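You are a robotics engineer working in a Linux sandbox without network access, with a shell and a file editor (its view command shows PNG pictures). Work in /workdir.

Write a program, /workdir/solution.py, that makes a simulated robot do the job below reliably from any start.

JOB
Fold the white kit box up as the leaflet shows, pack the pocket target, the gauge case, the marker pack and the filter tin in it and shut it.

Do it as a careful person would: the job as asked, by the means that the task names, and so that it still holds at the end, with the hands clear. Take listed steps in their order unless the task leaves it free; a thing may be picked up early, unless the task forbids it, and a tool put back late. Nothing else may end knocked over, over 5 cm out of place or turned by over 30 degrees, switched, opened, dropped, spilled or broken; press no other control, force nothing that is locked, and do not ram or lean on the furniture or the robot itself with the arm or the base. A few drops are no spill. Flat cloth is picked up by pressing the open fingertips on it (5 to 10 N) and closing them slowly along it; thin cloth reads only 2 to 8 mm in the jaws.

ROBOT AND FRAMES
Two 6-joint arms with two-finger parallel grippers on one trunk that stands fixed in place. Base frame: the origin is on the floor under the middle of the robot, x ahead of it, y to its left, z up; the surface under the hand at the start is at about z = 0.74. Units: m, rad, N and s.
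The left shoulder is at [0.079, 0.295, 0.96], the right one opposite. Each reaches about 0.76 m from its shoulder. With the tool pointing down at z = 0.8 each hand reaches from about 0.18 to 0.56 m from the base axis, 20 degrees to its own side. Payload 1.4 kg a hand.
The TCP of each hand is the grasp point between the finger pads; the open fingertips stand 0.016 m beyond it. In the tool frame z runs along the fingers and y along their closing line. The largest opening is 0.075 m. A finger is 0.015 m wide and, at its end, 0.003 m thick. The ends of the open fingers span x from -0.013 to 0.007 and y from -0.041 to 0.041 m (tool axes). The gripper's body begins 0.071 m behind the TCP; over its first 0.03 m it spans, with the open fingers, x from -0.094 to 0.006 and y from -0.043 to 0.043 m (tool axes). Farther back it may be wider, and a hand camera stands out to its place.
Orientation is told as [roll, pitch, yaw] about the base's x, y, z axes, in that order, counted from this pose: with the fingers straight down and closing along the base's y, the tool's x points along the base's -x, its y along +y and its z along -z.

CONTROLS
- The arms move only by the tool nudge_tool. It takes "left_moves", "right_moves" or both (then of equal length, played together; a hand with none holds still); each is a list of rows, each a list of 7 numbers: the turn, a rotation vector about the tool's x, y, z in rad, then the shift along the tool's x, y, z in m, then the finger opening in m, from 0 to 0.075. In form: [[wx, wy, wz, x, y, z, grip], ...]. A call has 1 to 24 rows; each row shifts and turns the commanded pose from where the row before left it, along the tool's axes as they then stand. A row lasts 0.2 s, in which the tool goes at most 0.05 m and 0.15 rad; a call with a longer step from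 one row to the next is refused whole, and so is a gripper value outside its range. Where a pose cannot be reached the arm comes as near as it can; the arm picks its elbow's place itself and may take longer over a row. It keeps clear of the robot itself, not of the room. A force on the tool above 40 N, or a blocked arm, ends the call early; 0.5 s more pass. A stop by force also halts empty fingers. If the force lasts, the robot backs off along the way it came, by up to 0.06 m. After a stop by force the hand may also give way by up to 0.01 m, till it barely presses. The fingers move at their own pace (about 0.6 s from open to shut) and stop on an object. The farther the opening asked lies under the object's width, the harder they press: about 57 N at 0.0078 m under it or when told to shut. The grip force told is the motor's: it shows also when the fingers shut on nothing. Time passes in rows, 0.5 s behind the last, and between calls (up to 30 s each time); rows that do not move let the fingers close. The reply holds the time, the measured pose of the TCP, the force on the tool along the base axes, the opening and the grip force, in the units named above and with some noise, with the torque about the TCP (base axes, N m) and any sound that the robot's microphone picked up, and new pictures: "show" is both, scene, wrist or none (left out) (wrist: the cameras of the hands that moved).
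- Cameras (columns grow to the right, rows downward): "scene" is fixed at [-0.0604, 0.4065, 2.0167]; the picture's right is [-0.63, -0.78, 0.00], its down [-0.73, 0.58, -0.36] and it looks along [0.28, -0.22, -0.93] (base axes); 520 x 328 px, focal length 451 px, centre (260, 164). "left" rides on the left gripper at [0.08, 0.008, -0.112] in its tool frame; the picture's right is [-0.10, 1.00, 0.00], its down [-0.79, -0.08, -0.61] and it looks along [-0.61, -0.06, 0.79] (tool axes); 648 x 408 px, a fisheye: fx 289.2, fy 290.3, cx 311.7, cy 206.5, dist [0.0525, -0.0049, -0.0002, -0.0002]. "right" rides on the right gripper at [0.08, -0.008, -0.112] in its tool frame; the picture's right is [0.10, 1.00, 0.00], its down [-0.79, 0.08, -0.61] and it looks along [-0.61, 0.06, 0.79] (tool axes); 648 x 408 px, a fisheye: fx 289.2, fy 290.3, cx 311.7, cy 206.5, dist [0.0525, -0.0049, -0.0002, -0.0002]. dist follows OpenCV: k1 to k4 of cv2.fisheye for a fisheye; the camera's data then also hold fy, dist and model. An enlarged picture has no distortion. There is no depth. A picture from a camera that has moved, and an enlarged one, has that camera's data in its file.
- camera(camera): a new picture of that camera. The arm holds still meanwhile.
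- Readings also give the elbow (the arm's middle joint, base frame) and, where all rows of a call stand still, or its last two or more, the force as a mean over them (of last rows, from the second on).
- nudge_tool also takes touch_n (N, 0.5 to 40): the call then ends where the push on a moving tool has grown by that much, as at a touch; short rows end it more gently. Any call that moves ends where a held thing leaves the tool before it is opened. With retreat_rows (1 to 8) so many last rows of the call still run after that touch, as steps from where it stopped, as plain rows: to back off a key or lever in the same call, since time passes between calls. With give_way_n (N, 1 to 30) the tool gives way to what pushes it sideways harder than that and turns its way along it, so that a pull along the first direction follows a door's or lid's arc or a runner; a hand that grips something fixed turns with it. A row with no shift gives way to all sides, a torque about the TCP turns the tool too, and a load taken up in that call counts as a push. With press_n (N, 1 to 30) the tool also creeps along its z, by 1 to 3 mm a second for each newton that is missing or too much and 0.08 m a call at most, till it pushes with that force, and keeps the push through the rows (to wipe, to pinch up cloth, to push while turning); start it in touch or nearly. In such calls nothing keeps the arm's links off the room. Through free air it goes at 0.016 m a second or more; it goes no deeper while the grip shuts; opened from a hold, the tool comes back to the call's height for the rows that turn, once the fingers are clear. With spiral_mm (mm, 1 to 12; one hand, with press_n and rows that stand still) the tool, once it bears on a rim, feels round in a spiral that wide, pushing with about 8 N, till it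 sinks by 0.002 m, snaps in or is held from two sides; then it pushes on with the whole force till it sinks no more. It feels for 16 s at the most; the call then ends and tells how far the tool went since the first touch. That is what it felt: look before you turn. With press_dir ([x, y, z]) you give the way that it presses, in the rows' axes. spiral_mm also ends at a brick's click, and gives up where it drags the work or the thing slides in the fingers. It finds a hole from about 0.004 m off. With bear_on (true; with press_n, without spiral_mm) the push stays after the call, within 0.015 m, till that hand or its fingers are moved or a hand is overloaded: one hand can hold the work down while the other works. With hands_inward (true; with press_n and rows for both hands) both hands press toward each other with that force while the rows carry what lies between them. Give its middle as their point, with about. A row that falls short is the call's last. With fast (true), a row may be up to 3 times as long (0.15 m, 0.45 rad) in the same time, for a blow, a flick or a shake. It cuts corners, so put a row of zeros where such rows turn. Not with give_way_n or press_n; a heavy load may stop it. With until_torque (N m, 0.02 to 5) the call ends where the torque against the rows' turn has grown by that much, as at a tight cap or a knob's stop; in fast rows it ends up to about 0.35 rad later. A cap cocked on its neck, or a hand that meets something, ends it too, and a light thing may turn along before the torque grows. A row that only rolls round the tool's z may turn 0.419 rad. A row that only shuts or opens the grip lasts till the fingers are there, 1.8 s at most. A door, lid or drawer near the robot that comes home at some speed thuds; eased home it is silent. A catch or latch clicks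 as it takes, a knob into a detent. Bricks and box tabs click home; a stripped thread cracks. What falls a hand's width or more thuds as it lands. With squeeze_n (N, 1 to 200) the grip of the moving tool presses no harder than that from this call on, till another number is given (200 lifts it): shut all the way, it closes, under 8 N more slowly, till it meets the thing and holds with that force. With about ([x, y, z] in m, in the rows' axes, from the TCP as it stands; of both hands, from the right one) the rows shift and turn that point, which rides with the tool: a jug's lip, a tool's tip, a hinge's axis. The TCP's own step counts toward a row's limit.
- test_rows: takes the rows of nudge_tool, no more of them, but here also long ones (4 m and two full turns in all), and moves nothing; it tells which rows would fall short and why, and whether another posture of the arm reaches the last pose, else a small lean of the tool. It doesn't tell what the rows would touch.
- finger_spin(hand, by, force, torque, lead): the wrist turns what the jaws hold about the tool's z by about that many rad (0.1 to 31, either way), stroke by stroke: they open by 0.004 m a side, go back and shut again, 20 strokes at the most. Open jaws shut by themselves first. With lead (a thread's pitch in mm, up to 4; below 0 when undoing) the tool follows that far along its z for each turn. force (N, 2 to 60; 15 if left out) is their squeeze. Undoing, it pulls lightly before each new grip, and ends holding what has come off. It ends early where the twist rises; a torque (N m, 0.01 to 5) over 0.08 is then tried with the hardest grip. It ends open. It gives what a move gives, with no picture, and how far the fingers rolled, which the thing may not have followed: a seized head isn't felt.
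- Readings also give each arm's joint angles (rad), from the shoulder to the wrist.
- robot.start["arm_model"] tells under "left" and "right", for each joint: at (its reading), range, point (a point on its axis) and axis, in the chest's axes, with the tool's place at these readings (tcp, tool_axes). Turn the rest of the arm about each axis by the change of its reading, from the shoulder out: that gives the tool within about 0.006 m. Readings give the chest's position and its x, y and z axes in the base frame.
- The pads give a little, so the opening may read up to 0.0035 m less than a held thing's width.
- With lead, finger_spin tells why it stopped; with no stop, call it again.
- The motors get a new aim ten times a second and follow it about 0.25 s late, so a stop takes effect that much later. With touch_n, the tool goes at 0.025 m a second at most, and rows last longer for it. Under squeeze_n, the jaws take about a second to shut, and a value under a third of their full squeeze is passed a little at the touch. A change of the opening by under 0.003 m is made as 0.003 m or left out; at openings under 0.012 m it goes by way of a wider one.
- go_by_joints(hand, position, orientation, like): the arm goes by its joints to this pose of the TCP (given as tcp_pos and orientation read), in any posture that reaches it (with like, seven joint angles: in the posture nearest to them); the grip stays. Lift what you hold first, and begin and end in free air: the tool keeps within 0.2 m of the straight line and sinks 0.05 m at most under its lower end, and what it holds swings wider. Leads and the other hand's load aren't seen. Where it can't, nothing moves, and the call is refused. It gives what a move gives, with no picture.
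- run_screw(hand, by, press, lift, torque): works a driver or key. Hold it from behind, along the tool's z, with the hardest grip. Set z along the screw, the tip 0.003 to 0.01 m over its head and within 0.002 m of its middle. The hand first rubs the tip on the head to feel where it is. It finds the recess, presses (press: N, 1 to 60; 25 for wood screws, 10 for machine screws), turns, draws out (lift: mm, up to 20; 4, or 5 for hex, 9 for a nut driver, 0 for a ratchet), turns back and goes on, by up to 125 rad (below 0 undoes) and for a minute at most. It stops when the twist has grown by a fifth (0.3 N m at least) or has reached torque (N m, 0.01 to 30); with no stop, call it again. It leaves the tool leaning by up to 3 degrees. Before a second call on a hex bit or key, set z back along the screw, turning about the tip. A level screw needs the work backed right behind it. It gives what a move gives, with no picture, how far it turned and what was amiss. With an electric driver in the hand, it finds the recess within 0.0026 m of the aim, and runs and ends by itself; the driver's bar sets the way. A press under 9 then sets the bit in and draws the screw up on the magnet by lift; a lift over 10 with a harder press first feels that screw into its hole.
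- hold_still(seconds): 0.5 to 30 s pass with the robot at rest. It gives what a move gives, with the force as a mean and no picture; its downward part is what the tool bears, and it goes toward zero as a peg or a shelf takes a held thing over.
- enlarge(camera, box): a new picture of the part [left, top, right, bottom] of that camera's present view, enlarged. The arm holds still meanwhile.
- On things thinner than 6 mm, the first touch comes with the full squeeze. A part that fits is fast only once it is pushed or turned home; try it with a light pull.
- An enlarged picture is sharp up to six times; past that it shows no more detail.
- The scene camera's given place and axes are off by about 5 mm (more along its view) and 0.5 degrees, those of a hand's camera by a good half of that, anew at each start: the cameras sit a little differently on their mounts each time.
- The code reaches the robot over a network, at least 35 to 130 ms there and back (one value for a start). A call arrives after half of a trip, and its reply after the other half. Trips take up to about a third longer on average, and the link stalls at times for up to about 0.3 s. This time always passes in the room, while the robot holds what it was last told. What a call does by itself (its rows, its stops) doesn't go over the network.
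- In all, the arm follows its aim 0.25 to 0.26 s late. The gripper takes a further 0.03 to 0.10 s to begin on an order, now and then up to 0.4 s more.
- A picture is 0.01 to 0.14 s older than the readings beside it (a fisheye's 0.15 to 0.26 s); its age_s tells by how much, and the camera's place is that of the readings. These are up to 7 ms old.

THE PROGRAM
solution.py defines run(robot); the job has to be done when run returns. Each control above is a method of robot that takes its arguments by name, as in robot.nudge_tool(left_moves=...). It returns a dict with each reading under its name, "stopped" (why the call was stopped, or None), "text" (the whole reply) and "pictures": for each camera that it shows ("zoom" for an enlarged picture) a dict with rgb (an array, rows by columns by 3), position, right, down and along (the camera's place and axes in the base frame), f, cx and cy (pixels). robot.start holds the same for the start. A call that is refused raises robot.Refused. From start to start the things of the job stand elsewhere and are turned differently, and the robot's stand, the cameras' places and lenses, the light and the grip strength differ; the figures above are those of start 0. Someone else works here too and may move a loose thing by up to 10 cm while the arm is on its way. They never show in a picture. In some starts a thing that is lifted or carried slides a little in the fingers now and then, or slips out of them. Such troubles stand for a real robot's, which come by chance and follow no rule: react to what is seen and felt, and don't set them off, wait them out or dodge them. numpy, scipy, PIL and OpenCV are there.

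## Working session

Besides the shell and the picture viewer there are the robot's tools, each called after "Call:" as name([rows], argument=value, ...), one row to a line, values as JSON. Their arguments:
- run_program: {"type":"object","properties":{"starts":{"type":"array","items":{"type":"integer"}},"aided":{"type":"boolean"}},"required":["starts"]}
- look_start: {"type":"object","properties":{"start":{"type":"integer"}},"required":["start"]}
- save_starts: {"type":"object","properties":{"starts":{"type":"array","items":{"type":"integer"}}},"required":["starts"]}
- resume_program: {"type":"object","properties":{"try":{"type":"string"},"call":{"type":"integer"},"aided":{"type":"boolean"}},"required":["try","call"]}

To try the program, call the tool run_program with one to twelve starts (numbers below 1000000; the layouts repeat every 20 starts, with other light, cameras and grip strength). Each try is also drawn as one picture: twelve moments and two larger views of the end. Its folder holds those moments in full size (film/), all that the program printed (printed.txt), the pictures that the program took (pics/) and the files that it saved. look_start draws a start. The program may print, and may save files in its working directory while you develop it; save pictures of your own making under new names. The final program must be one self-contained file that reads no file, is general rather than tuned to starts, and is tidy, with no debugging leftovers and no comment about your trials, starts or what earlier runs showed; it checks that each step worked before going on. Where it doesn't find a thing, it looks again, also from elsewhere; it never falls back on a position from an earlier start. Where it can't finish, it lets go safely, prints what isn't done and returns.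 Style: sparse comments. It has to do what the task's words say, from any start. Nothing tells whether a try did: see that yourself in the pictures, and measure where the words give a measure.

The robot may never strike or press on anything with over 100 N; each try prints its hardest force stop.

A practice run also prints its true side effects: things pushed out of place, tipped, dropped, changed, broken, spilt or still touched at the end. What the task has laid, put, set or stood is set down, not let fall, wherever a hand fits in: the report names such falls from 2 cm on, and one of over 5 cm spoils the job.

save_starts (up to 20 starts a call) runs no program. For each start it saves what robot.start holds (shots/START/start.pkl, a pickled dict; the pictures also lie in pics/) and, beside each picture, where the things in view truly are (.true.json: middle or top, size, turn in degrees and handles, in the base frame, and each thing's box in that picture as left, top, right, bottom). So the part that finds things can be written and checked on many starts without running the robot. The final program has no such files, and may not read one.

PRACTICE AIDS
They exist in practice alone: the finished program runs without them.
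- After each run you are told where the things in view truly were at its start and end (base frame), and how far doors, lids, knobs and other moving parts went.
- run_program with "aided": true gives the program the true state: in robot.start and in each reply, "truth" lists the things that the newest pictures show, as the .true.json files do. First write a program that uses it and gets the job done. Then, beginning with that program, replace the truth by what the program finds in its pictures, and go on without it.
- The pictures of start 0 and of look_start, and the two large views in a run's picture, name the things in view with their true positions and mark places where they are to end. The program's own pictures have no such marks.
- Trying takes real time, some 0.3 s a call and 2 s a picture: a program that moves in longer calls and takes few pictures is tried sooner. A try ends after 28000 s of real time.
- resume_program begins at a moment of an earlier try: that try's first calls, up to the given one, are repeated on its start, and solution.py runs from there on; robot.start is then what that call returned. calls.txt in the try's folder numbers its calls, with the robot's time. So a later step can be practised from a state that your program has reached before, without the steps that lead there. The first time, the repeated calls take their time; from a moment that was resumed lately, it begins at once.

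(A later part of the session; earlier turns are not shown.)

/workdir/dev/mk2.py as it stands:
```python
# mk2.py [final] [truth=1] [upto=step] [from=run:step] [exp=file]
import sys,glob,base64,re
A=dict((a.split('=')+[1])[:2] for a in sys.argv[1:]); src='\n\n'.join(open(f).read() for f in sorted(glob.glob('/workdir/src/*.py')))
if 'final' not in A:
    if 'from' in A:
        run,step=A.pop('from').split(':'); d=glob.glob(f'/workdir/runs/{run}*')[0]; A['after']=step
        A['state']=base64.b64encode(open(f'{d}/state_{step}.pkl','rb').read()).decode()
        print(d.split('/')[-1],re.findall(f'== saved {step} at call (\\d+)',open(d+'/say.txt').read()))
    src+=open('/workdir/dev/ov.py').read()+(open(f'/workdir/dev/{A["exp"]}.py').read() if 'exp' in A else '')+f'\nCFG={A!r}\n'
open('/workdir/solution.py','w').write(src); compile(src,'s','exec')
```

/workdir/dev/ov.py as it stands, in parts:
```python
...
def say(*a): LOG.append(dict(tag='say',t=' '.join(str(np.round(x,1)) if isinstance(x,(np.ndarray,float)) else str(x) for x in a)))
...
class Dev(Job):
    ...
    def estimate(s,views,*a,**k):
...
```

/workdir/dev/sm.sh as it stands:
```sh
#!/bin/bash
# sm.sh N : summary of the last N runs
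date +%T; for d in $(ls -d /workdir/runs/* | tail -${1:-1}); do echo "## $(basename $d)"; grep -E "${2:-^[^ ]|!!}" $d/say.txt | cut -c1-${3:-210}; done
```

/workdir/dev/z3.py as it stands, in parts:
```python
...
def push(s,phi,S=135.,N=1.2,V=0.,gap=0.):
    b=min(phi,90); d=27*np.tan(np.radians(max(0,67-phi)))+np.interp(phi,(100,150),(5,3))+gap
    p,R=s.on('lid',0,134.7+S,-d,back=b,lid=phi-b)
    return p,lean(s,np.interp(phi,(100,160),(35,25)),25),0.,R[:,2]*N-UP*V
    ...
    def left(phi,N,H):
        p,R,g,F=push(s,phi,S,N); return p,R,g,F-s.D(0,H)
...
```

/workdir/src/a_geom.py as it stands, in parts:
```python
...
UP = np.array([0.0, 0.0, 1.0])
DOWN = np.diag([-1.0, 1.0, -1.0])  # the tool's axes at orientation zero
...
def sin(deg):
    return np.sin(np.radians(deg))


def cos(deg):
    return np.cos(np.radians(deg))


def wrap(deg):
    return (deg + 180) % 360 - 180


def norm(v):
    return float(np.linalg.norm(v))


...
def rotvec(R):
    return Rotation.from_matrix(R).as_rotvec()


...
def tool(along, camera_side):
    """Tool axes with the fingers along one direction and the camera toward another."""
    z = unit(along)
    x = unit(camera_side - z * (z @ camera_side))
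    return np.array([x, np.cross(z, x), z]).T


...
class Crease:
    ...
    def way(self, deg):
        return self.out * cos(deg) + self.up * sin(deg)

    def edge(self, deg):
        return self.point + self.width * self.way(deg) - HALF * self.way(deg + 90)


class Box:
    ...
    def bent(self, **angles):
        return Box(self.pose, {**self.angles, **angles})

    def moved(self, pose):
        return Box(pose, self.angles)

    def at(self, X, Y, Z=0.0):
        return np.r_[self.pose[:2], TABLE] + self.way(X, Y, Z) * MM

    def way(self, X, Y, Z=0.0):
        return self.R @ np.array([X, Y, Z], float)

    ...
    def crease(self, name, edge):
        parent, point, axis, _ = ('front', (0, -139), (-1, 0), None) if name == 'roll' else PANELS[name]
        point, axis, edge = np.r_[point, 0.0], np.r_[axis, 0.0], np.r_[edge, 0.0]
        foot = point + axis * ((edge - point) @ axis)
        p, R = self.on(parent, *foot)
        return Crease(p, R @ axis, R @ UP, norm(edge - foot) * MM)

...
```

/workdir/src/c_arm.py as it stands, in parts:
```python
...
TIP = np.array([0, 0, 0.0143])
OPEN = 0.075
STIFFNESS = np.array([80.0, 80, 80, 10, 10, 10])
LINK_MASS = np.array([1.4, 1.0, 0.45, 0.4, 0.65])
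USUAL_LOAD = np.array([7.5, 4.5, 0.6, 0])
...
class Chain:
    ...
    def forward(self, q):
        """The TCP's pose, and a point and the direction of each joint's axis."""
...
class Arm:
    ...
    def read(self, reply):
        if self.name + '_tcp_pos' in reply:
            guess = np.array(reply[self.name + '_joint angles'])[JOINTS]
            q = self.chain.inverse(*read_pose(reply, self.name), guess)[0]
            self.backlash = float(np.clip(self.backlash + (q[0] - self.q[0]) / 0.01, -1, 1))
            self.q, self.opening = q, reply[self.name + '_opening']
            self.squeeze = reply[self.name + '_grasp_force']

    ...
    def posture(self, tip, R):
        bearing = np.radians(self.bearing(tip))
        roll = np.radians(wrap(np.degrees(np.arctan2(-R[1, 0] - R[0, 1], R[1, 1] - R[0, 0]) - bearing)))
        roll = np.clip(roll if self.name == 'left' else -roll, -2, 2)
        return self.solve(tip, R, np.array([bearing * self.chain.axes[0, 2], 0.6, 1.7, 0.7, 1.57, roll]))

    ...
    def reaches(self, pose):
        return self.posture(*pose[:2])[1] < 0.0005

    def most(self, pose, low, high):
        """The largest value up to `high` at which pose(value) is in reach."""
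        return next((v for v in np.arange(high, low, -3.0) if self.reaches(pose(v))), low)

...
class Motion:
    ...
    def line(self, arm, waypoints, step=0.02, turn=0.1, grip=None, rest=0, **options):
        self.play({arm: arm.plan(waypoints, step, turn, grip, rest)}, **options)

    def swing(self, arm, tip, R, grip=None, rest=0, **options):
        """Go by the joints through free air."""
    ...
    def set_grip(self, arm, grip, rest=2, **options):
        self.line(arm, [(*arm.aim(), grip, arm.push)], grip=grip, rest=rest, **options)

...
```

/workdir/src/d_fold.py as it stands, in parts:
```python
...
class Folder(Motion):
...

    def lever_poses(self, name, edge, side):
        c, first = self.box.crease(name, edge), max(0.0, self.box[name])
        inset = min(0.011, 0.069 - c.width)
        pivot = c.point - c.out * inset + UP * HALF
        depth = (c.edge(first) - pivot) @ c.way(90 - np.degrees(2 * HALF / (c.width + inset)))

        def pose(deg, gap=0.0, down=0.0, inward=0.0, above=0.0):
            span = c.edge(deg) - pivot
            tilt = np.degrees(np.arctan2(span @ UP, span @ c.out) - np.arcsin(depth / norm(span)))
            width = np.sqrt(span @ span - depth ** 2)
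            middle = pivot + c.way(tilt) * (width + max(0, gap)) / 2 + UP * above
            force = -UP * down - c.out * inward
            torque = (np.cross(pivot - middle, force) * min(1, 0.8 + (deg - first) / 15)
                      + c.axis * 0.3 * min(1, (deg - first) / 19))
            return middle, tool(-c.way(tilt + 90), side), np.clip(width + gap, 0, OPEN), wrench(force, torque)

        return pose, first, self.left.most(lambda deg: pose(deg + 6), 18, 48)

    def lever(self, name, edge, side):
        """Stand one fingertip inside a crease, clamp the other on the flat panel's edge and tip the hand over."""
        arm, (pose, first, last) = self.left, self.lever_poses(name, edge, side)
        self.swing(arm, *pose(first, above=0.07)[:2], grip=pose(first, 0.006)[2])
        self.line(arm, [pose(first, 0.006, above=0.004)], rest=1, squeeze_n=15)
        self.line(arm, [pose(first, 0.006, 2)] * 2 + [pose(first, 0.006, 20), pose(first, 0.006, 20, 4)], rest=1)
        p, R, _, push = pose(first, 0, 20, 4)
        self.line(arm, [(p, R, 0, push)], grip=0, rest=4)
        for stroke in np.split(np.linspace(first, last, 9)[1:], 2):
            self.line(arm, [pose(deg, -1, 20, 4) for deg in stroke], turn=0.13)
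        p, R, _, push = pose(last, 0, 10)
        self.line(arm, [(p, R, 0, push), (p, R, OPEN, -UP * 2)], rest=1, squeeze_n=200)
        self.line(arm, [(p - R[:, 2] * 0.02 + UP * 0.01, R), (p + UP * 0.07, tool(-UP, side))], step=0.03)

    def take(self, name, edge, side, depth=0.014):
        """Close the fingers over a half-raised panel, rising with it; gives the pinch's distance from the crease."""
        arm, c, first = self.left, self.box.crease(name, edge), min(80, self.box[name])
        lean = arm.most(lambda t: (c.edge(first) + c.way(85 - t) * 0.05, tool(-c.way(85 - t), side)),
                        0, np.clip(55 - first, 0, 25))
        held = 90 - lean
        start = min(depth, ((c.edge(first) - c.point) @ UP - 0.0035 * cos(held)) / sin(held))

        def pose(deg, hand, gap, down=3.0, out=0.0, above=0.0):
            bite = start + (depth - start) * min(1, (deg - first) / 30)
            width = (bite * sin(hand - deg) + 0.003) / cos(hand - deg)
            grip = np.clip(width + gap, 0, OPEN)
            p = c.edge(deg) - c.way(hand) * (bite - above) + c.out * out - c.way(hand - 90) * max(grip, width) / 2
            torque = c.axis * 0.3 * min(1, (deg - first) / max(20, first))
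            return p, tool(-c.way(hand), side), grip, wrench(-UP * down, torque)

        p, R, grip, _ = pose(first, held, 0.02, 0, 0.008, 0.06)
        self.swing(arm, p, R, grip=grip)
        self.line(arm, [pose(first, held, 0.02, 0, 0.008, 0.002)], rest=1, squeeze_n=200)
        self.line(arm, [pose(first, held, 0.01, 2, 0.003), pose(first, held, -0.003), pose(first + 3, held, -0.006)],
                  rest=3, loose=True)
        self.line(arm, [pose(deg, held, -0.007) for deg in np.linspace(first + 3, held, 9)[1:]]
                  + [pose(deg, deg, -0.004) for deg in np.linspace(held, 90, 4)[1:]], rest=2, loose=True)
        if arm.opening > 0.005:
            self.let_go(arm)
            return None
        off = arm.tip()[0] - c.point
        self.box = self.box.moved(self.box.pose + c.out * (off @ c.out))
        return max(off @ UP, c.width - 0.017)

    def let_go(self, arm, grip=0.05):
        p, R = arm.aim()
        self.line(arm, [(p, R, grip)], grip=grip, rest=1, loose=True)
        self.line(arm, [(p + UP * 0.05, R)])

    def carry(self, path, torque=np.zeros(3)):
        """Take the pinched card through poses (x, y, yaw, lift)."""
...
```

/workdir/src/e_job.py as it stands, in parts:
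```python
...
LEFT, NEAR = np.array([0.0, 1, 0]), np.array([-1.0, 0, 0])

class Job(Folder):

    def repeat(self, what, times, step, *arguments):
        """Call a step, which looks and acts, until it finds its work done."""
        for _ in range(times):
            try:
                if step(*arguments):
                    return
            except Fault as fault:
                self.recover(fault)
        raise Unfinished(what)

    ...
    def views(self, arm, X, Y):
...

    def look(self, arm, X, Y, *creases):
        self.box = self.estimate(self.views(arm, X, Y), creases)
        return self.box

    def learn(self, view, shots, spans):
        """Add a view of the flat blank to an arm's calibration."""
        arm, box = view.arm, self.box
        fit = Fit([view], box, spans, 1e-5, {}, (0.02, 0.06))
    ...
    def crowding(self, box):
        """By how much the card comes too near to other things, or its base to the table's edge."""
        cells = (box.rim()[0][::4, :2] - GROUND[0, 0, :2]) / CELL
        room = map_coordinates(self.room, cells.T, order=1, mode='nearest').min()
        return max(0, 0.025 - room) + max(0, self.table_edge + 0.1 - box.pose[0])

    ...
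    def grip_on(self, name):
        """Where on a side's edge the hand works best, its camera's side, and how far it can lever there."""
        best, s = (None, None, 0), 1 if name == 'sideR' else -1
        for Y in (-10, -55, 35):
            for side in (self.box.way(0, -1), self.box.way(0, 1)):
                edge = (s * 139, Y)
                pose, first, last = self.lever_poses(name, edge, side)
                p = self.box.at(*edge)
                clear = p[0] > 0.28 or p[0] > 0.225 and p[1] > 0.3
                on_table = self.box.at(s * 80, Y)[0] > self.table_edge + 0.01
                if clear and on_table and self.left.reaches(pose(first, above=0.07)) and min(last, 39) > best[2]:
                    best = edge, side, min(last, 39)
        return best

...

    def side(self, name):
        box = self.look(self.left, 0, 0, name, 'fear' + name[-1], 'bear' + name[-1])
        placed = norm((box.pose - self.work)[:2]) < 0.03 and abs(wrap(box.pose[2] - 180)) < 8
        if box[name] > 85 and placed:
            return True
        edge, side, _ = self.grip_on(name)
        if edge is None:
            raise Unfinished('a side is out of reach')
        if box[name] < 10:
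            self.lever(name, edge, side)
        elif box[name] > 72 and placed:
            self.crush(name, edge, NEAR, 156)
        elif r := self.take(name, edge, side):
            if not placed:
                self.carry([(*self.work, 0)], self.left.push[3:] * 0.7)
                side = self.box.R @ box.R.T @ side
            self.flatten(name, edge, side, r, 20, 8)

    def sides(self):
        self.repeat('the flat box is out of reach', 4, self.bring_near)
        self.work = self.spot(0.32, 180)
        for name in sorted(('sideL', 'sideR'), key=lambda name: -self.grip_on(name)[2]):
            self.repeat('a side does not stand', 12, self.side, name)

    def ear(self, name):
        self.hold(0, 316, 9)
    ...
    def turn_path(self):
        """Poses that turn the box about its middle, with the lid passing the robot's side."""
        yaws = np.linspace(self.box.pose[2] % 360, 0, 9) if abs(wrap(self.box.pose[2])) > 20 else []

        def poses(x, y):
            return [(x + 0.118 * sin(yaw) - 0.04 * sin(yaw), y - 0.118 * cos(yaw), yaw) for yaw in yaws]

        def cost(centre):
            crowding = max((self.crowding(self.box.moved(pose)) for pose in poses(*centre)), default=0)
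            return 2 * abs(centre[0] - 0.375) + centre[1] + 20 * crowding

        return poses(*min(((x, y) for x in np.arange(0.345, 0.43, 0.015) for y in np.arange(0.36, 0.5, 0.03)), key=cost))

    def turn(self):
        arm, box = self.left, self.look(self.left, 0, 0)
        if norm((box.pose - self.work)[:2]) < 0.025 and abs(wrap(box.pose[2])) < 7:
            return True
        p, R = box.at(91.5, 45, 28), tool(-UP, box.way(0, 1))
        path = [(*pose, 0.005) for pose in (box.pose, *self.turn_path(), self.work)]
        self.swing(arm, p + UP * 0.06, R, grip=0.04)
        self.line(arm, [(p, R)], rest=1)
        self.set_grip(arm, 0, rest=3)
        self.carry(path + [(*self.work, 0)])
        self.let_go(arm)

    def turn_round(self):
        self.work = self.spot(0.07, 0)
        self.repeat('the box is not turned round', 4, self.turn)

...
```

View /workdir/pics/a.png

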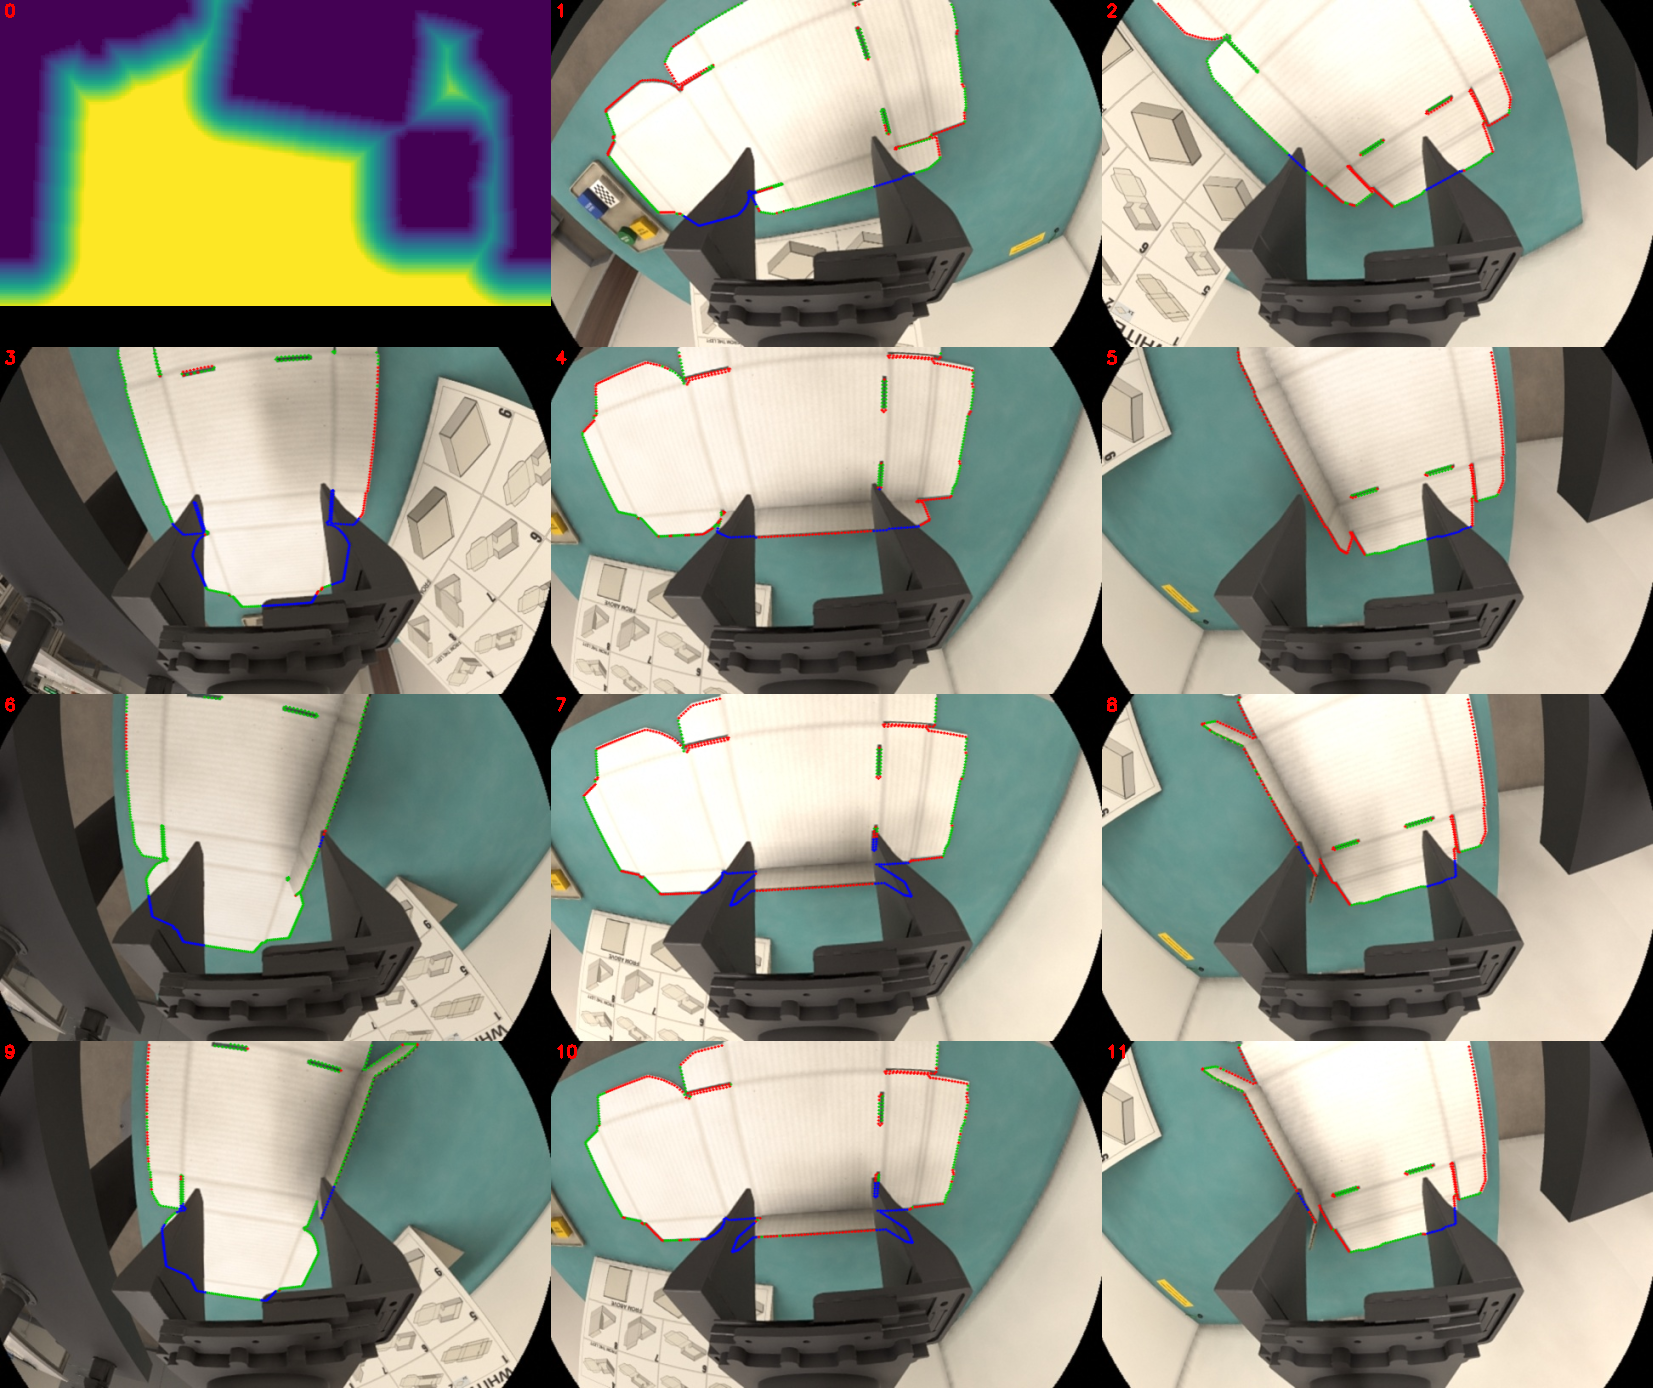

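```bash
cd /workdir/dev; cat > x_body.py <<'E'
def main(s):
    a=s.left; s.swing(a,np.array([.33,.33,.86]),DOWN)
    def test(p,R):
        q,e=a.posture(p,R)
        if e>.0005: return '-'
        P,Q=a.chain.forward(q)[:2]; p0,R0=a.command
        t=s.robot.test_rows(left_moves=[[*map(float,rotvec(R0.T@Q)),*map(float,R0.T@(P-p0)),.05]])['text']
        return 'B' if 'body' in t else 'o' if 'every row' in t else 'X'
    for cam,name in ((LEFT,'+y'),(-LEFT,'-y')):
        for y in (.15,.33,.42):
            out=[]
            for lean in (-40,0,12,25):
                out.append(f'{lean}:'+''.join(test(np.array([x,y,.75]),tool([sin(lean),0,-cos(lean)],cam)) for x in np.arange(.19,.32,.02)))
            say(name,y,*out)
    for y in (.05,.15,.33,.45):
        say('near',y,*[f'{z}:'+''.join(test(np.array([x,y,z]),DOWN) for x in np.arange(.19,.32,.02)) for z in (.76,.79,.85)])
E
python3 mk2.py truth=1 from=088:survey exp=x_body
```

```text
088_start13 ['22']
```

Call:
resume_program(try="088_start13", call=22)

```text
start 13: the program ran to its end; ended at 68 s after 214 calls; force stops 0; side effects: none; picture: runs/089_start13/film.png
truly, at the start (base frame, m): white kit box middle [0.402, 0.173, 0.741], turned 176.0 degrees; pocket target middle [0.343, -0.234, 0.752], turned -90.0 degrees; white kit box inside top [0.402, 0.171, 0.743], turned 176.0 degrees; gauge case middle [0.343, -0.31, 0.754], turned -90.0 degrees; marker pack middle [0.447, -0.234, 0.753], turned -90.0 degrees; filter tin middle [0.447, -0.31, 0.753], turned -90.0 degrees; kit goods tray middle [0.395, -0.272, 0.746], turned -90.0 degrees; white kit box lid flap middle [0.377, -0.144, 0.741], turned to 0.0 degrees (shut 90.0, open 0.0); white kit box right back ear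 middle [0.278, 0.072, 0.741], turned to 0.0 degrees (shut 90.0, open 0.0); white kit box right lid wing middle [0.28, -0.038, 0.741], turned to 0.0 degrees (shut 90.0, open 0.0); white kit box right side middle [0.287, 0.182, 0.741], turned to 0.0 degrees (shut 90.0, open 0.0); white kit box back wall middle [0.393, 0.062, 0.741], turned to -0.0 degrees (shut 90.0, open 0.0); white kit box lid middle [0.385, -0.043, 0.741], turned to 0.0 degrees (shut 90.0, open 0.0); white kit box left lid wing middle [0.49, -0.054, 0.741], turned to 0.0 degrees (shut 90.0, open 0.0); white kit box right front ear middle [0.296, 0.294, 0.741], turned to -0.0 degrees (shut 90.0, open 0.0); white kit box left back ear middle [0.509, 0.054, 0.741], turned to 0.0 degrees (shut 90.0, open 0.0)
truly, at the end (base frame, m): white kit box middle [0.402, 0.173, 0.741], turned 176.0 degrees; pocket target middle [0.343, -0.234, 0.752], turned -90.0 degrees; white kit box inside top [0.402, 0.171, 0.743], turned 176.0 degrees; gauge case middle [0.343, -0.31, 0.754], turned -90.0 degrees; marker pack middle [0.447, -0.234, 0.753], turned -90.0 degrees; filter tin middle [0.447, -0.31, 0.753], turned -90.0 degrees; white kit box right front ear middle [0.296, 0.294, 0.741], turned to -0.0 degrees (shut 90.0, open 0.0); white kit box wall top middle [0.413, 0.31, 0.741], turned to -0.0 degrees (shut 90.0, open 0.0); white kit box inner wall middle [0.415, 0.337, 0.741], turned to 0.0 degrees (shut 90.0, open 0.0); white kit box front wall middle [0.411, 0.283, 0.741], turned to -0.0 degrees (shut 90.0, open 0.0); white kit box right side middle [0.287, 0.182, 0.741], turned to 0.0 degrees (shut 90.0, open 0.0); kit goods tray middle [0.395, -0.272, 0.746], turned -90.0 degrees; white kit box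 left front ear middle [0.526, 0.276, 0.741], turned to -0.0 degrees (shut 90.0, open 0.0); white kit box lid flap middle [0.377, -0.144, 0.741], turned to 0.0 degrees (shut 90.0, open 0.0); white kit box left side middle [0.517, 0.164, 0.741], turned to 0.0 degrees (shut 90.0, open 0.0); white kit box right back ear middle [0.278, 0.072, 0.741], turned to 0.0 degrees (shut 90.0, open 0.0)
truly, parts that move: white kit box lid flap turns from 90 (shut) to 0 (open) degrees: 0 at the start, 0 to 0 on the way, 0 at the end; white kit box right back ear turns from 90 (shut) to 0 (open) degrees: 0 at the start, 0 to 0 on the way, 0 at the end; white kit box right lid wing turns from 90 (shut) to 0 (open) degrees: 0 at the start, 0 to 0 on the way, 0 at the end; white kit box right side turns from 90 (shut) to 0 (open) degrees: 0 at the start, 0 to 0 on the way, 0 at the end; white kit box back wall turns from 90 (shut) to 0 (open) degrees: -0 at the start, -0 to -0 on the way, -0 at the end; white kit box lid turns from 90 (shut) to 0 (open) degrees: 0 at the start, 0 to 0 on the way, 0 at the end; white kit box left lid wing turns from 90 (shut) to 0 (open) degrees: 0 at the start, 0 to 0 on the way, 0 at the end; white kit box right front ear turns from 90 (shut) to 0 (open) degrees: -0 at the start, -0 to -0 on the way, -0 at the end
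```

```bash
cd /workdir/dev; ./sm.sh
```

```text
05:22:19
## 089_start13
+y 0.2 -40:Boooooo 0:BBooooo 12:BBBoooo 25:BBBBooo
+y 0.3 -40:ooooooo 0:BBooooo 12:--Boooo 25:-----oo
+y 0.4 -40:ooooooo 0:-Booooo 12:---oooo 25:-----oo
-y 0.2 -40:ooooooo 0:-----oo 12:------- 25:-------
-y 0.3 -40:ooooooo 0:BBooooo 12:BBBoooo 25:----ooo
-y 0.4 -40:ooooooo 0:BBooooo 12:BBBoooo 25:BBBBooo
near 0.0 0.76:ooooooo 0.79:ooooooo 0.85:ooooooo
near 0.2 0.76:ooooooo 0.79:ooooooo 0.85:ooooooo
near 0.3 0.76:Boooooo 0.79:Boooooo 0.85:BBooooo
near 0.4 0.76:ooooooo 0.79:ooooooo 0.85:ooooooo
END ok flap=0 bearR=0 wingR=0 sideR=0 back=-0 lid=0 wingL=0 fearR=-0 bearL=0 front=-0 top=-0 inner=0 sideL=0 fearL=-0
```

```bash
cd /workdir/src; python3 - <<'E'
import re
def sub(f,a,b):
    s=open(f).read(); assert s.count(a)==1,(f,a,s.count(a)); open(f,'w').write(s.replace(a,b))
sub('c_arm.py',"""        return self.posture(*pose[:2])[1] < 0.0005
""","""        p, R = pose[:2]
        body = p - R[:, 2] * 0.1
        clear = body[0] - 0.043 * abs(R[0, 1]) > STAND_FRONT or body[2] > 0.95
        return clear and self.posture(p, R)[1] < 0.0005
""")
sub('c_arm.py',"OPEN = 0.075\n","OPEN = 0.075\nSTAND_FRONT = 0.184\n")
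sub('e_job.py',"""                p = self.box.at(*edge)
                clear = p[0] > 0.28 or p[0] > 0.225 and p[1] > 0.3
                on_table = self.box.at(s * 80, Y)[0] > self.table_edge + 0.01
                if clear and on_table and self.left.reaches(pose(first, above=0.07)) and min(last, 39) > best[2]:
""","""                ready = self.left.reaches(pose(first)) and self.left.reaches(pose(first, above=0.07))
                on_table = self.box.at(s * 80, Y)[0] > self.table_edge + 0.01
                if ready and on_table and min(last, 39) > best[2]:
""")
sub('e_job.py',"""                pose, first, last = self.lever_poses(name, edge, side)
""","""                pose, first, last = self.lever_poses(flat, name, edge, side)
""")
sub('e_job.py',"best, s = (None, None, 0), 1 if name == 'sideR' else -1","best, s, flat = (None, None, 0), 1 if name == 'sideR' else -1, self.box.bent(**{name: 0})")
sub('d_fold.py',"""    def lever_poses(self, name, edge, side):
        c, first = self.box.crease(name, edge), max(0.0, self.box[name])""","""    def lever_poses(self, box, name, edge, side):
        c, first = box.crease(name, edge), max(0.0, box[name])""")
sub('d_fold.py',"self.lever_poses(name, edge, side)","self.lever_poses(self.box, name, edge, side)")
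sub('d_fold.py',"""lean = arm.most(lambda t: (c.edge(first) + c.way(85 - t) * 0.05, tool(-c.way(85 - t), side)),
                        0, np.clip(55 - first, 0, 25))""","""lean = min(arm.most(lambda t: (middle + c.way(87 - t) * above, tool(-c.way(87 - t), side)),
                            0, np.clip(55 - first, 0, 25)) for above in (0, 0.05))""")
sub('d_fold.py',"""        lean = min(""","""        middle = c.point + c.out * c.width * cos(first) / 2
        lean = min(""")
sub('e_job.py',"""        placed = norm((box.pose - self.work)[:2]) < 0.03 and abs(wrap(box.pose[2] - 180)) < 8
        if box[name] > 85 and placed:
            return True
""","""        placed = self.placed(0.06, 12)
        if box[name] > 85:
            return True
""")
sub('e_job.py',"""            if not placed:
                self.carry([(*self.work, 0)], self.left.push[3:] * 0.7)
""","""            if not self.placed(0.015, 5):
                self.carry([(*self.work, 0)], self.left.push[3:] * 0.7)
""")
sub('e_job.py',"""            self.repeat('a side does not stand', 12, self.side, name)
""","""            self.repeat('a side does not stand', 12, self.side, name)
            self.repeat('the box does not stay in place', 4, self.place, name)
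""")
sub('e_job.py',"""    def side(self, name):""","""    def placed(self, distance, degrees):
        off = self.box.pose - self.work
        return norm(off[:2]) < distance and abs(wrap(off[2])) < degrees

    def place(self, wall):
        \"\"\"Carry the box to its working place by a standing side.\"\"\"
        arm, box = self.left, self.box if self.seen else self.look(self.left, 0, 0, wall)
        if self.placed(0.015, 5):
            return True
        c = box.crease(wall, (139 if wall == 'sideR' else -139, 45))
        p, R = c.point + c.way(box[wall]) * 0.0265, tool(-UP, box.way(0, 1))
        if not (arm.reaches((p, R)) and arm.reaches((p + UP * 0.06, R))):
            R = tool(-UP, box.way(0, -1))
        path = [(*pose, 0.005) for pose in (box.pose, *self.turn_path(), self.work)]
        self.swing(arm, p + UP * 0.06, R, grip=0.04)
        self.line(arm, [(p, R)], rest=1)
        self.set_grip(arm, 0, rest=3, squeeze_n=200)
        self.carry(path + [(*self.work, 0)])
        self.let_go(arm)

    def side(self, name):""")
s=open('e_job.py').read(); a=s.index("    def turn(self):"); b=s.index("    def turn_round"); s=s[:a]+s[b:]
s=s.replace("4, self.turn)","4, self.place, 'sideR')").replace("self.box if self.seen else self.look(self.left, 0, 0, wall)","self.look(self.left, 0, 0, wall)")
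s=s.replace("""        yaws = np.linspace(self.box.pose[2] % 360, 0, 9) if abs(wrap(self.box.pose[2])) > 20 else []
""","""        if abs(wrap(self.box.pose[2] - self.work[2])) < 45:
            return []
        yaws = np.linspace(self.box.pose[2] % 360, 0, 9)
""").replace("crowding = max((self.crowding(self.box.moved(pose)) for pose in poses(*centre)), default=0)","crowding = max(self.crowding(self.box.moved(pose)) for pose in poses(*centre))")
s=s.replace("""    def look(self, arm, X, Y, *creases):
        self.box = self.estimate(self.views(arm, X, Y), creases)
        return self.box
""","""    def look(self, arm, X, Y, *creases):
        \"\"\"Measure the box and these creases from above a point of it, unless that has just been done.\"\"\"
        if self.looked != (self.reply['time_s'], arm.name, X, Y):
            self.box = self.estimate(self.views(arm, X, Y), creases)
            self.looked = self.reply['time_s'], arm.name, X, Y
        return self.box
""").replace("class Job(Folder):\n","class Job(Folder):\n\n    looked = None\n")
open('e_job.py','w').write(s)
E
cd ../dev; python3 mk2.py truth=1
```

```text
(no output)
```

Call:
run_program(starts=[13,0,5], aided=true)

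```text
start 13: the program ran to its end; ended at 545 s after 214 calls; force stops 0; side effects: none; picture: runs/090_start13/film.png
truly, at the start (base frame, m): white kit box middle [0.402, 0.173, 0.741], turned 176.0 degrees; pocket target middle [0.343, -0.234, 0.752], turned -90.0 degrees; white kit box inside top [0.402, 0.171, 0.743], turned 176.0 degrees; gauge case middle [0.343, -0.31, 0.754], turned -90.0 degrees; marker pack middle [0.447, -0.234, 0.753], turned -90.0 degrees; filter tin middle [0.447, -0.31, 0.753], turned -90.0 degrees; kit goods tray middle [0.395, -0.272, 0.746], turned -90.0 degrees; white kit box lid flap middle [0.377, -0.144, 0.741], turned to 0.0 degrees (shut 90.0, open 0.0); white kit box right back ear middle [0.278, 0.072, 0.741], turned to 0.0 degrees (shut 90.0, open 0.0); white kit box right lid wing middle [0.28, -0.038, 0.741], turned to 0.0 degrees (shut 90.0, open 0.0); white kit box right side middle [0.287, 0.182, 0.741], turned to 0.0 degrees (shut 90.0, open 0.0); white kit box back wall middle [0.393, 0.062, 0.741], turned to -0.0 degrees (shut 90.0, open 0.0); white kit box lid middle [0.385, -0.043, 0.741], turned to 0.0 degrees (shut 90.0, open 0.0); white kit box left lid wing middle [0.49, -0.054, 0.741], turned to 0.0 degrees (shut 90.0, open 0.0); white kit box right front ear middle [0.296, 0.294, 0.741], turned to -0.0 degrees (shut 90.0, open 0.0); white kit box left back ear middle [0.509, 0.054, 0.741], turned to 0.0 degrees (shut 90.0, open 0.0)
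truly, at the end (base frame, m): white kit box middle [0.415, 0.311, 0.741], turned 178.0 degrees; pocket target middle [0.343, -0.234, 0.752], turned -90.0 degrees; white kit box inside top [0.415, 0.309, 0.743], turned 178.0 degrees; gauge case middle [0.343, -0.31, 0.754], turned -90.0 degrees; marker pack middle [0.447, -0.234, 0.753], turned -90.0 degrees; filter tin middle [0.447, -0.31, 0.753], turned -90.0 degrees; white kit box right side middle [0.319, 0.315, 0.765], turned to 79.6 degrees (shut 90.0, open 0.0); white kit box right front ear middle [0.323, 0.427, 0.765], turned to -1.2 degrees (shut 90.0, open 0.0); white kit box right back ear middle [0.314, 0.205, 0.765], turned to -1.2 degrees (shut 90.0, open 0.0); white kit box front wall middle [0.42, 0.422, 0.742], turned to 0.1 degrees (shut 90.0, open 0.0); white kit box back wall middle [0.411, 0.2, 0.742], turned to 0.0 degrees (shut 90.0, open 0.0); white kit box wall top middle [0.421, 0.449, 0.742], turned to -0.0 degrees (shut 90.0, open 0.0); white kit box left side middle [0.507, 0.307, 0.766], turned to 89.2 degrees (shut 90.0, open 0.0); white kit box inner wall middle [0.422, 0.476, 0.742], turned to -0.0 degrees (shut 90.0, open 0.0); kit goods tray middle [0.395, -0.272, 0.746], turned -90.0 degrees; white kit box left front ear middle [0.529, 0.413, 0.765], turned to -37.4 degrees (shut 90.0, open 0.0)
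truly, parts that move: white kit box lid flap turns from 90 (shut) to 0 (open) degrees: 0 at the start, 0 to 0 on the way, 0 at the end; white kit box right back ear turns from 90 (shut) to 0 (open) degrees: 0 at the start, -3.1 to 0.1 on the way, -1.2 at the end; white kit box right lid wing turns from 90 (shut) to 0 (open) degrees: 0 at the start, 0 to 0.1 on the way, 0.1 at the end; white kit box right side turns from 90 (shut) to 0 (open) degrees: 0 at the start, 0 to 136.7 on the way, 79.6 at the end; white kit box back wall turns from 90 (shut) to 0 (open) degrees: -0 at the start, -0.1 to 0.1 on the way, 0 at the end; white kit box lid turns from 90 (shut) to 0 (open) degrees: 0 at the start, -0.1 to 0 on the way, -0.1 at the end; white kit box left lid wing turns from 90 (shut) to 0 (open) degrees: 0 at the start, 0 to 0.1 on the way, 0.1 at the end; white kit box right front ear turns from 90 (shut) to 0 (open) degrees: -0 at the start, -3 to 0.4 on the way, -1.2 at the end
Not done: a side does not stand

start 0: the program ran to its end; ended at 483 s after 218 calls; force stops 0; side effects: none; picture: runs/090_start0/film.png
truly, at the start (base frame, m): white kit box middle [0.345, 0.301, 0.741], turned 175.0 degrees; pocket target middle [0.293, -0.084, 0.752], turned -90.0 degrees; white kit box inside top [0.345, 0.299, 0.743], turned 175.0 degrees; gauge case middle [0.293, -0.16, 0.754], turned -90.0 degrees; marker pack middle [0.397, -0.084, 0.753], turned -90.0 degrees; filter tin middle [0.397, -0.16, 0.753], turned -90.0 degrees; kit goods tray middle [0.345, -0.122, 0.746], turned -90.0 degrees; white kit box lid flap middle [0.317, -0.016, 0.741], turned to 0.0 degrees (shut 90.0, open 0.0); white kit box back wall middle [0.335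, 0.19, 0.741], turned to -0.0 degrees (shut 90.0, open 0.0); white kit box right back ear middle [0.22, 0.201, 0.741], turned to 0.0 degrees (shut 90.0, open 0.0); white kit box left back ear middle [0.45, 0.181, 0.741], turned to 0.0 degrees (shut 90.0, open 0.0); white kit box lid middle [0.326, 0.085, 0.741], turned to 0.0 degrees (shut 90.0, open 0.0); white kit box right side middle [0.229, 0.311, 0.741], turned to 0.0 degrees (shut 90.0, open 0.0); white kit box left side middle [0.46, 0.291, 0.741], turned to 0.0 degrees (shut 90.0, open 0.0); white kit box right lid wing middle [0.221, 0.091, 0.741], turned to 0.0 degrees (shut 90.0, open 0.0); white kit box left lid wing middle [0.431, 0.073, 0.741], turned to 0.0 degrees (shut 90.0, open 0.0)
truly, at the end (base frame, m): white kit box middle [0.347, 0.351, 0.742], turned 180.0 degrees; pocket target middle [0.293, -0.084, 0.752], turned -90.0 degrees; white kit box inside top [0.347, 0.349, 0.743], turned 180.0 degrees; gauge case middle [0.293, -0.16, 0.754], turned -90.0 degrees; marker pack middle [0.397, -0.084, 0.753], turned -90.0 degrees; filter tin middle [0.397, -0.16, 0.753], turned -90.0 degrees; white kit box right side middle [0.232, 0.351, 0.742], turned to 0.1 degrees (shut 90.0, open 0.0); white kit box right front ear middle [0.232, 0.464, 0.742], turned to 0.2 degrees (shut 90.0, open 0.0); white kit box right back ear middle [0.231, 0.241, 0.742], turned to 0.2 degrees (shut 90.0, open 0.0); white kit box front wall middle [0.348, 0.462, 0.742], turned to 0.0 degrees (shut 90.0, open 0.0); white kit box back wall middle [0.347, 0.24, 0.741], turned to 0.0 degrees (shut 90.0, open 0.0); white kit box wall top middle [0.348, 0.489, 0.742], turned to -0.0 degrees (shut 90.0, open 0.0); white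 kit box inner wall middle [0.348, 0.516, 0.742], turned to -0.0 degrees (shut 90.0, open 0.0); white kit box left side middle [0.439, 0.35, 0.766], turned to 89.2 degrees (shut 90.0, open 0.0); kit goods tray middle [0.345, -0.122, 0.746], turned -90.0 degrees; white kit box right lid wing middle [0.241, 0.132, 0.742], turned to 0.0 degrees (shut 90.0, open 0.0)
truly, parts that move: white kit box lid flap turns from 90 (shut) to 0 (open) degrees: 0 at the start, 0 to 0 on the way, 0 at the end; white kit box back wall turns from 90 (shut) to 0 (open) degrees: -0 at the start, -0.1 to 0.1 on the way, 0 at the end; white kit box right back ear turns from 90 (shut) to 0 (open) degrees: 0 at the start, 0 to 0.2 on the way, 0.2 at the end; white kit box left back ear turns from 90 (shut) to 0 (open) degrees: 0 at the start, -43.7 to 0.2 on the way, -24.8 at the end; white kit box lid turns from 90 (shut) to 0 (open) degrees: 0 at the start, -0.1 to 0.1 on the way, 0.1 at the end; white kit box right side turns from 90 (shut) to 0 (open) degrees: 0 at the start, 0 to 0.1 on the way, 0.1 at the end; white kit box left side turns from 90 (shut) to 0 (open) degrees: 0 at the start, 0 to 153.5 on the way, 89.2 at the end; white kit box right lid wing turns from 90 (shut) to 0 (open) degrees: 0 at the start, 0 to 0 on the way, 0 at the end
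Not done: a side does not stand

start 5: the program ran to its end; ended at 45 s after 19 calls; force stops 0; side effects: none; picture: runs/090_start5/film.png
truly, at the start (base frame, m): white kit box middle [0.513, 0.272, 0.741], turned 165.0 degrees; pocket target middle [0.393, -0.134, 0.752], turned -90.0 degrees; white kit box inside top [0.513, 0.271, 0.743], turned 165.0 degrees; gauge case middle [0.393, -0.21, 0.754], turned -90.0 degrees; marker pack middle [0.497, -0.134, 0.753], turned -90.0 degrees; filter tin middle [0.497, -0.21, 0.753], turned -90.0 degrees; white kit box right back ear middle [0.373, 0.196, 0.741], turned to 0.0 degrees (shut 90.0, open 0.0); white kit box right lid wing middle [0.354, 0.088, 0.741], turned to 0.0 degrees (shut 90.0, open 0.0); white kit box back wall middle [0.484, 0.165, 0.741], turned to -0.0 degrees (shut 90.0, open 0.0); white kit box lid middle [0.457, 0.064, 0.741], turned to 0.0 degrees (shut 90.0, open 0.0); white kit box right side middle [0.402, 0.303, 0.741], turned to 0.0 degrees (shut 90.0, open 0.0); white kit box lid flap middle [0.43, -0.034, 0.741], turned to 0.0 degrees (shut 90.0, open 0.0); white kit box left lid wing middle [0.558, 0.033, 0.741], turned to 0.0 degrees (shut 90.0, open 0.0); white kit box left back ear middle [0.596, 0.136, 0.741], turned to 0.0 degrees (shut 90.0, open 0.0); white kit box right front ear middle [0.431, 0.411, 0.741], turned to -0.0 degrees (shut 90.0, open 0.0); white kit box left side middle [0.625, 0.242, 0.741], turned to 0.0 degrees (shut 90.0, open 0.0)
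truly, at the end (base frame, m): white kit box middle [0.513, 0.272, 0.741], turned 165.0 degrees; pocket target middle [0.393, -0.134, 0.752], turned -90.0 degrees; white kit box inside top [0.513, 0.271, 0.743], turned 165.0 degrees; gauge case middle [0.393, -0.21, 0.754], turned -90.0 degrees; marker pack middle [0.497, -0.134, 0.753], turned -90.0 degrees; filter tin middle [0.497, -0.21, 0.753], turned -90.0 degrees; white kit box lid flap middle [0.43, -0.034, 0.741], turned to 0.0 degrees (shut 90.0, open 0.0); kit goods tray middle [0.445, -0.172, 0.746], turned -90.0 degrees; white kit box lid middle [0.457, 0.064, 0.741], turned to 0.0 degrees (shut 90.0, open 0.0); white kit box right lid wing middle [0.354, 0.088, 0.741], turned to 0.0 degrees (shut 90.0, open 0.0); white kit box left lid wing middle [0.558, 0.033, 0.741], turned to 0.0 degrees (shut 90.0, open 0.0); white kit box back wall middle [0.484, 0.165, 0.741], turned to -0.0 degrees (shut 90.0, open 0.0); white kit box right back ear middle [0.373, 0.196, 0.741], turned to 0.0 degrees (shut 90.0, open 0.0); white kit box left back ear middle [0.596, 0.136, 0.741], turned to 0.0 degrees (shut 90.0, open 0.0); white kit box right front ear middle [0.431, 0.411, 0.741], turned to -0.0 degrees (shut 90.0, open 0.0); white kit box right side middle [0.402, 0.303, 0.741], turned to 0.0 degrees (shut 90.0, open 0.0)
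truly, parts that move: white kit box right back ear turns from 90 (shut) to 0 (open) degrees: 0 at the start, 0 to 0 on the way, 0 at the end; white kit box right lid wing turns from 90 (shut) to 0 (open) degrees: 0 at the start, 0 to 0 on the way, 0 at the end; white kit box back wall turns from 90 (shut) to 0 (open) degrees: -0 at the start, -0 to -0 on the way, -0 at the end; white kit box lid turns from 90 (shut) to 0 (open) degrees: 0 at the start, 0 to 0 on the way, 0 at the end; white kit box right side turns from 90 (shut) to 0 (open) degrees: 0 at the start, 0 to 0 on the way, 0 at the end; white kit box lid flap turns from 90 (shut) to 0 (open) degrees: 0 at the start, 0 to 0 on the way, 0 at the end; white kit box left lid wing turns from 90 (shut) to 0 (open) degrees: 0 at the start, 0 to 0 on the way, 0 at the end; white kit box left back ear turns from 90 (shut) to 0 (open) degrees: 0 at the start, 0 to 0 on the way, 0 at the end
Not done: the flat box is not seen well enough
```

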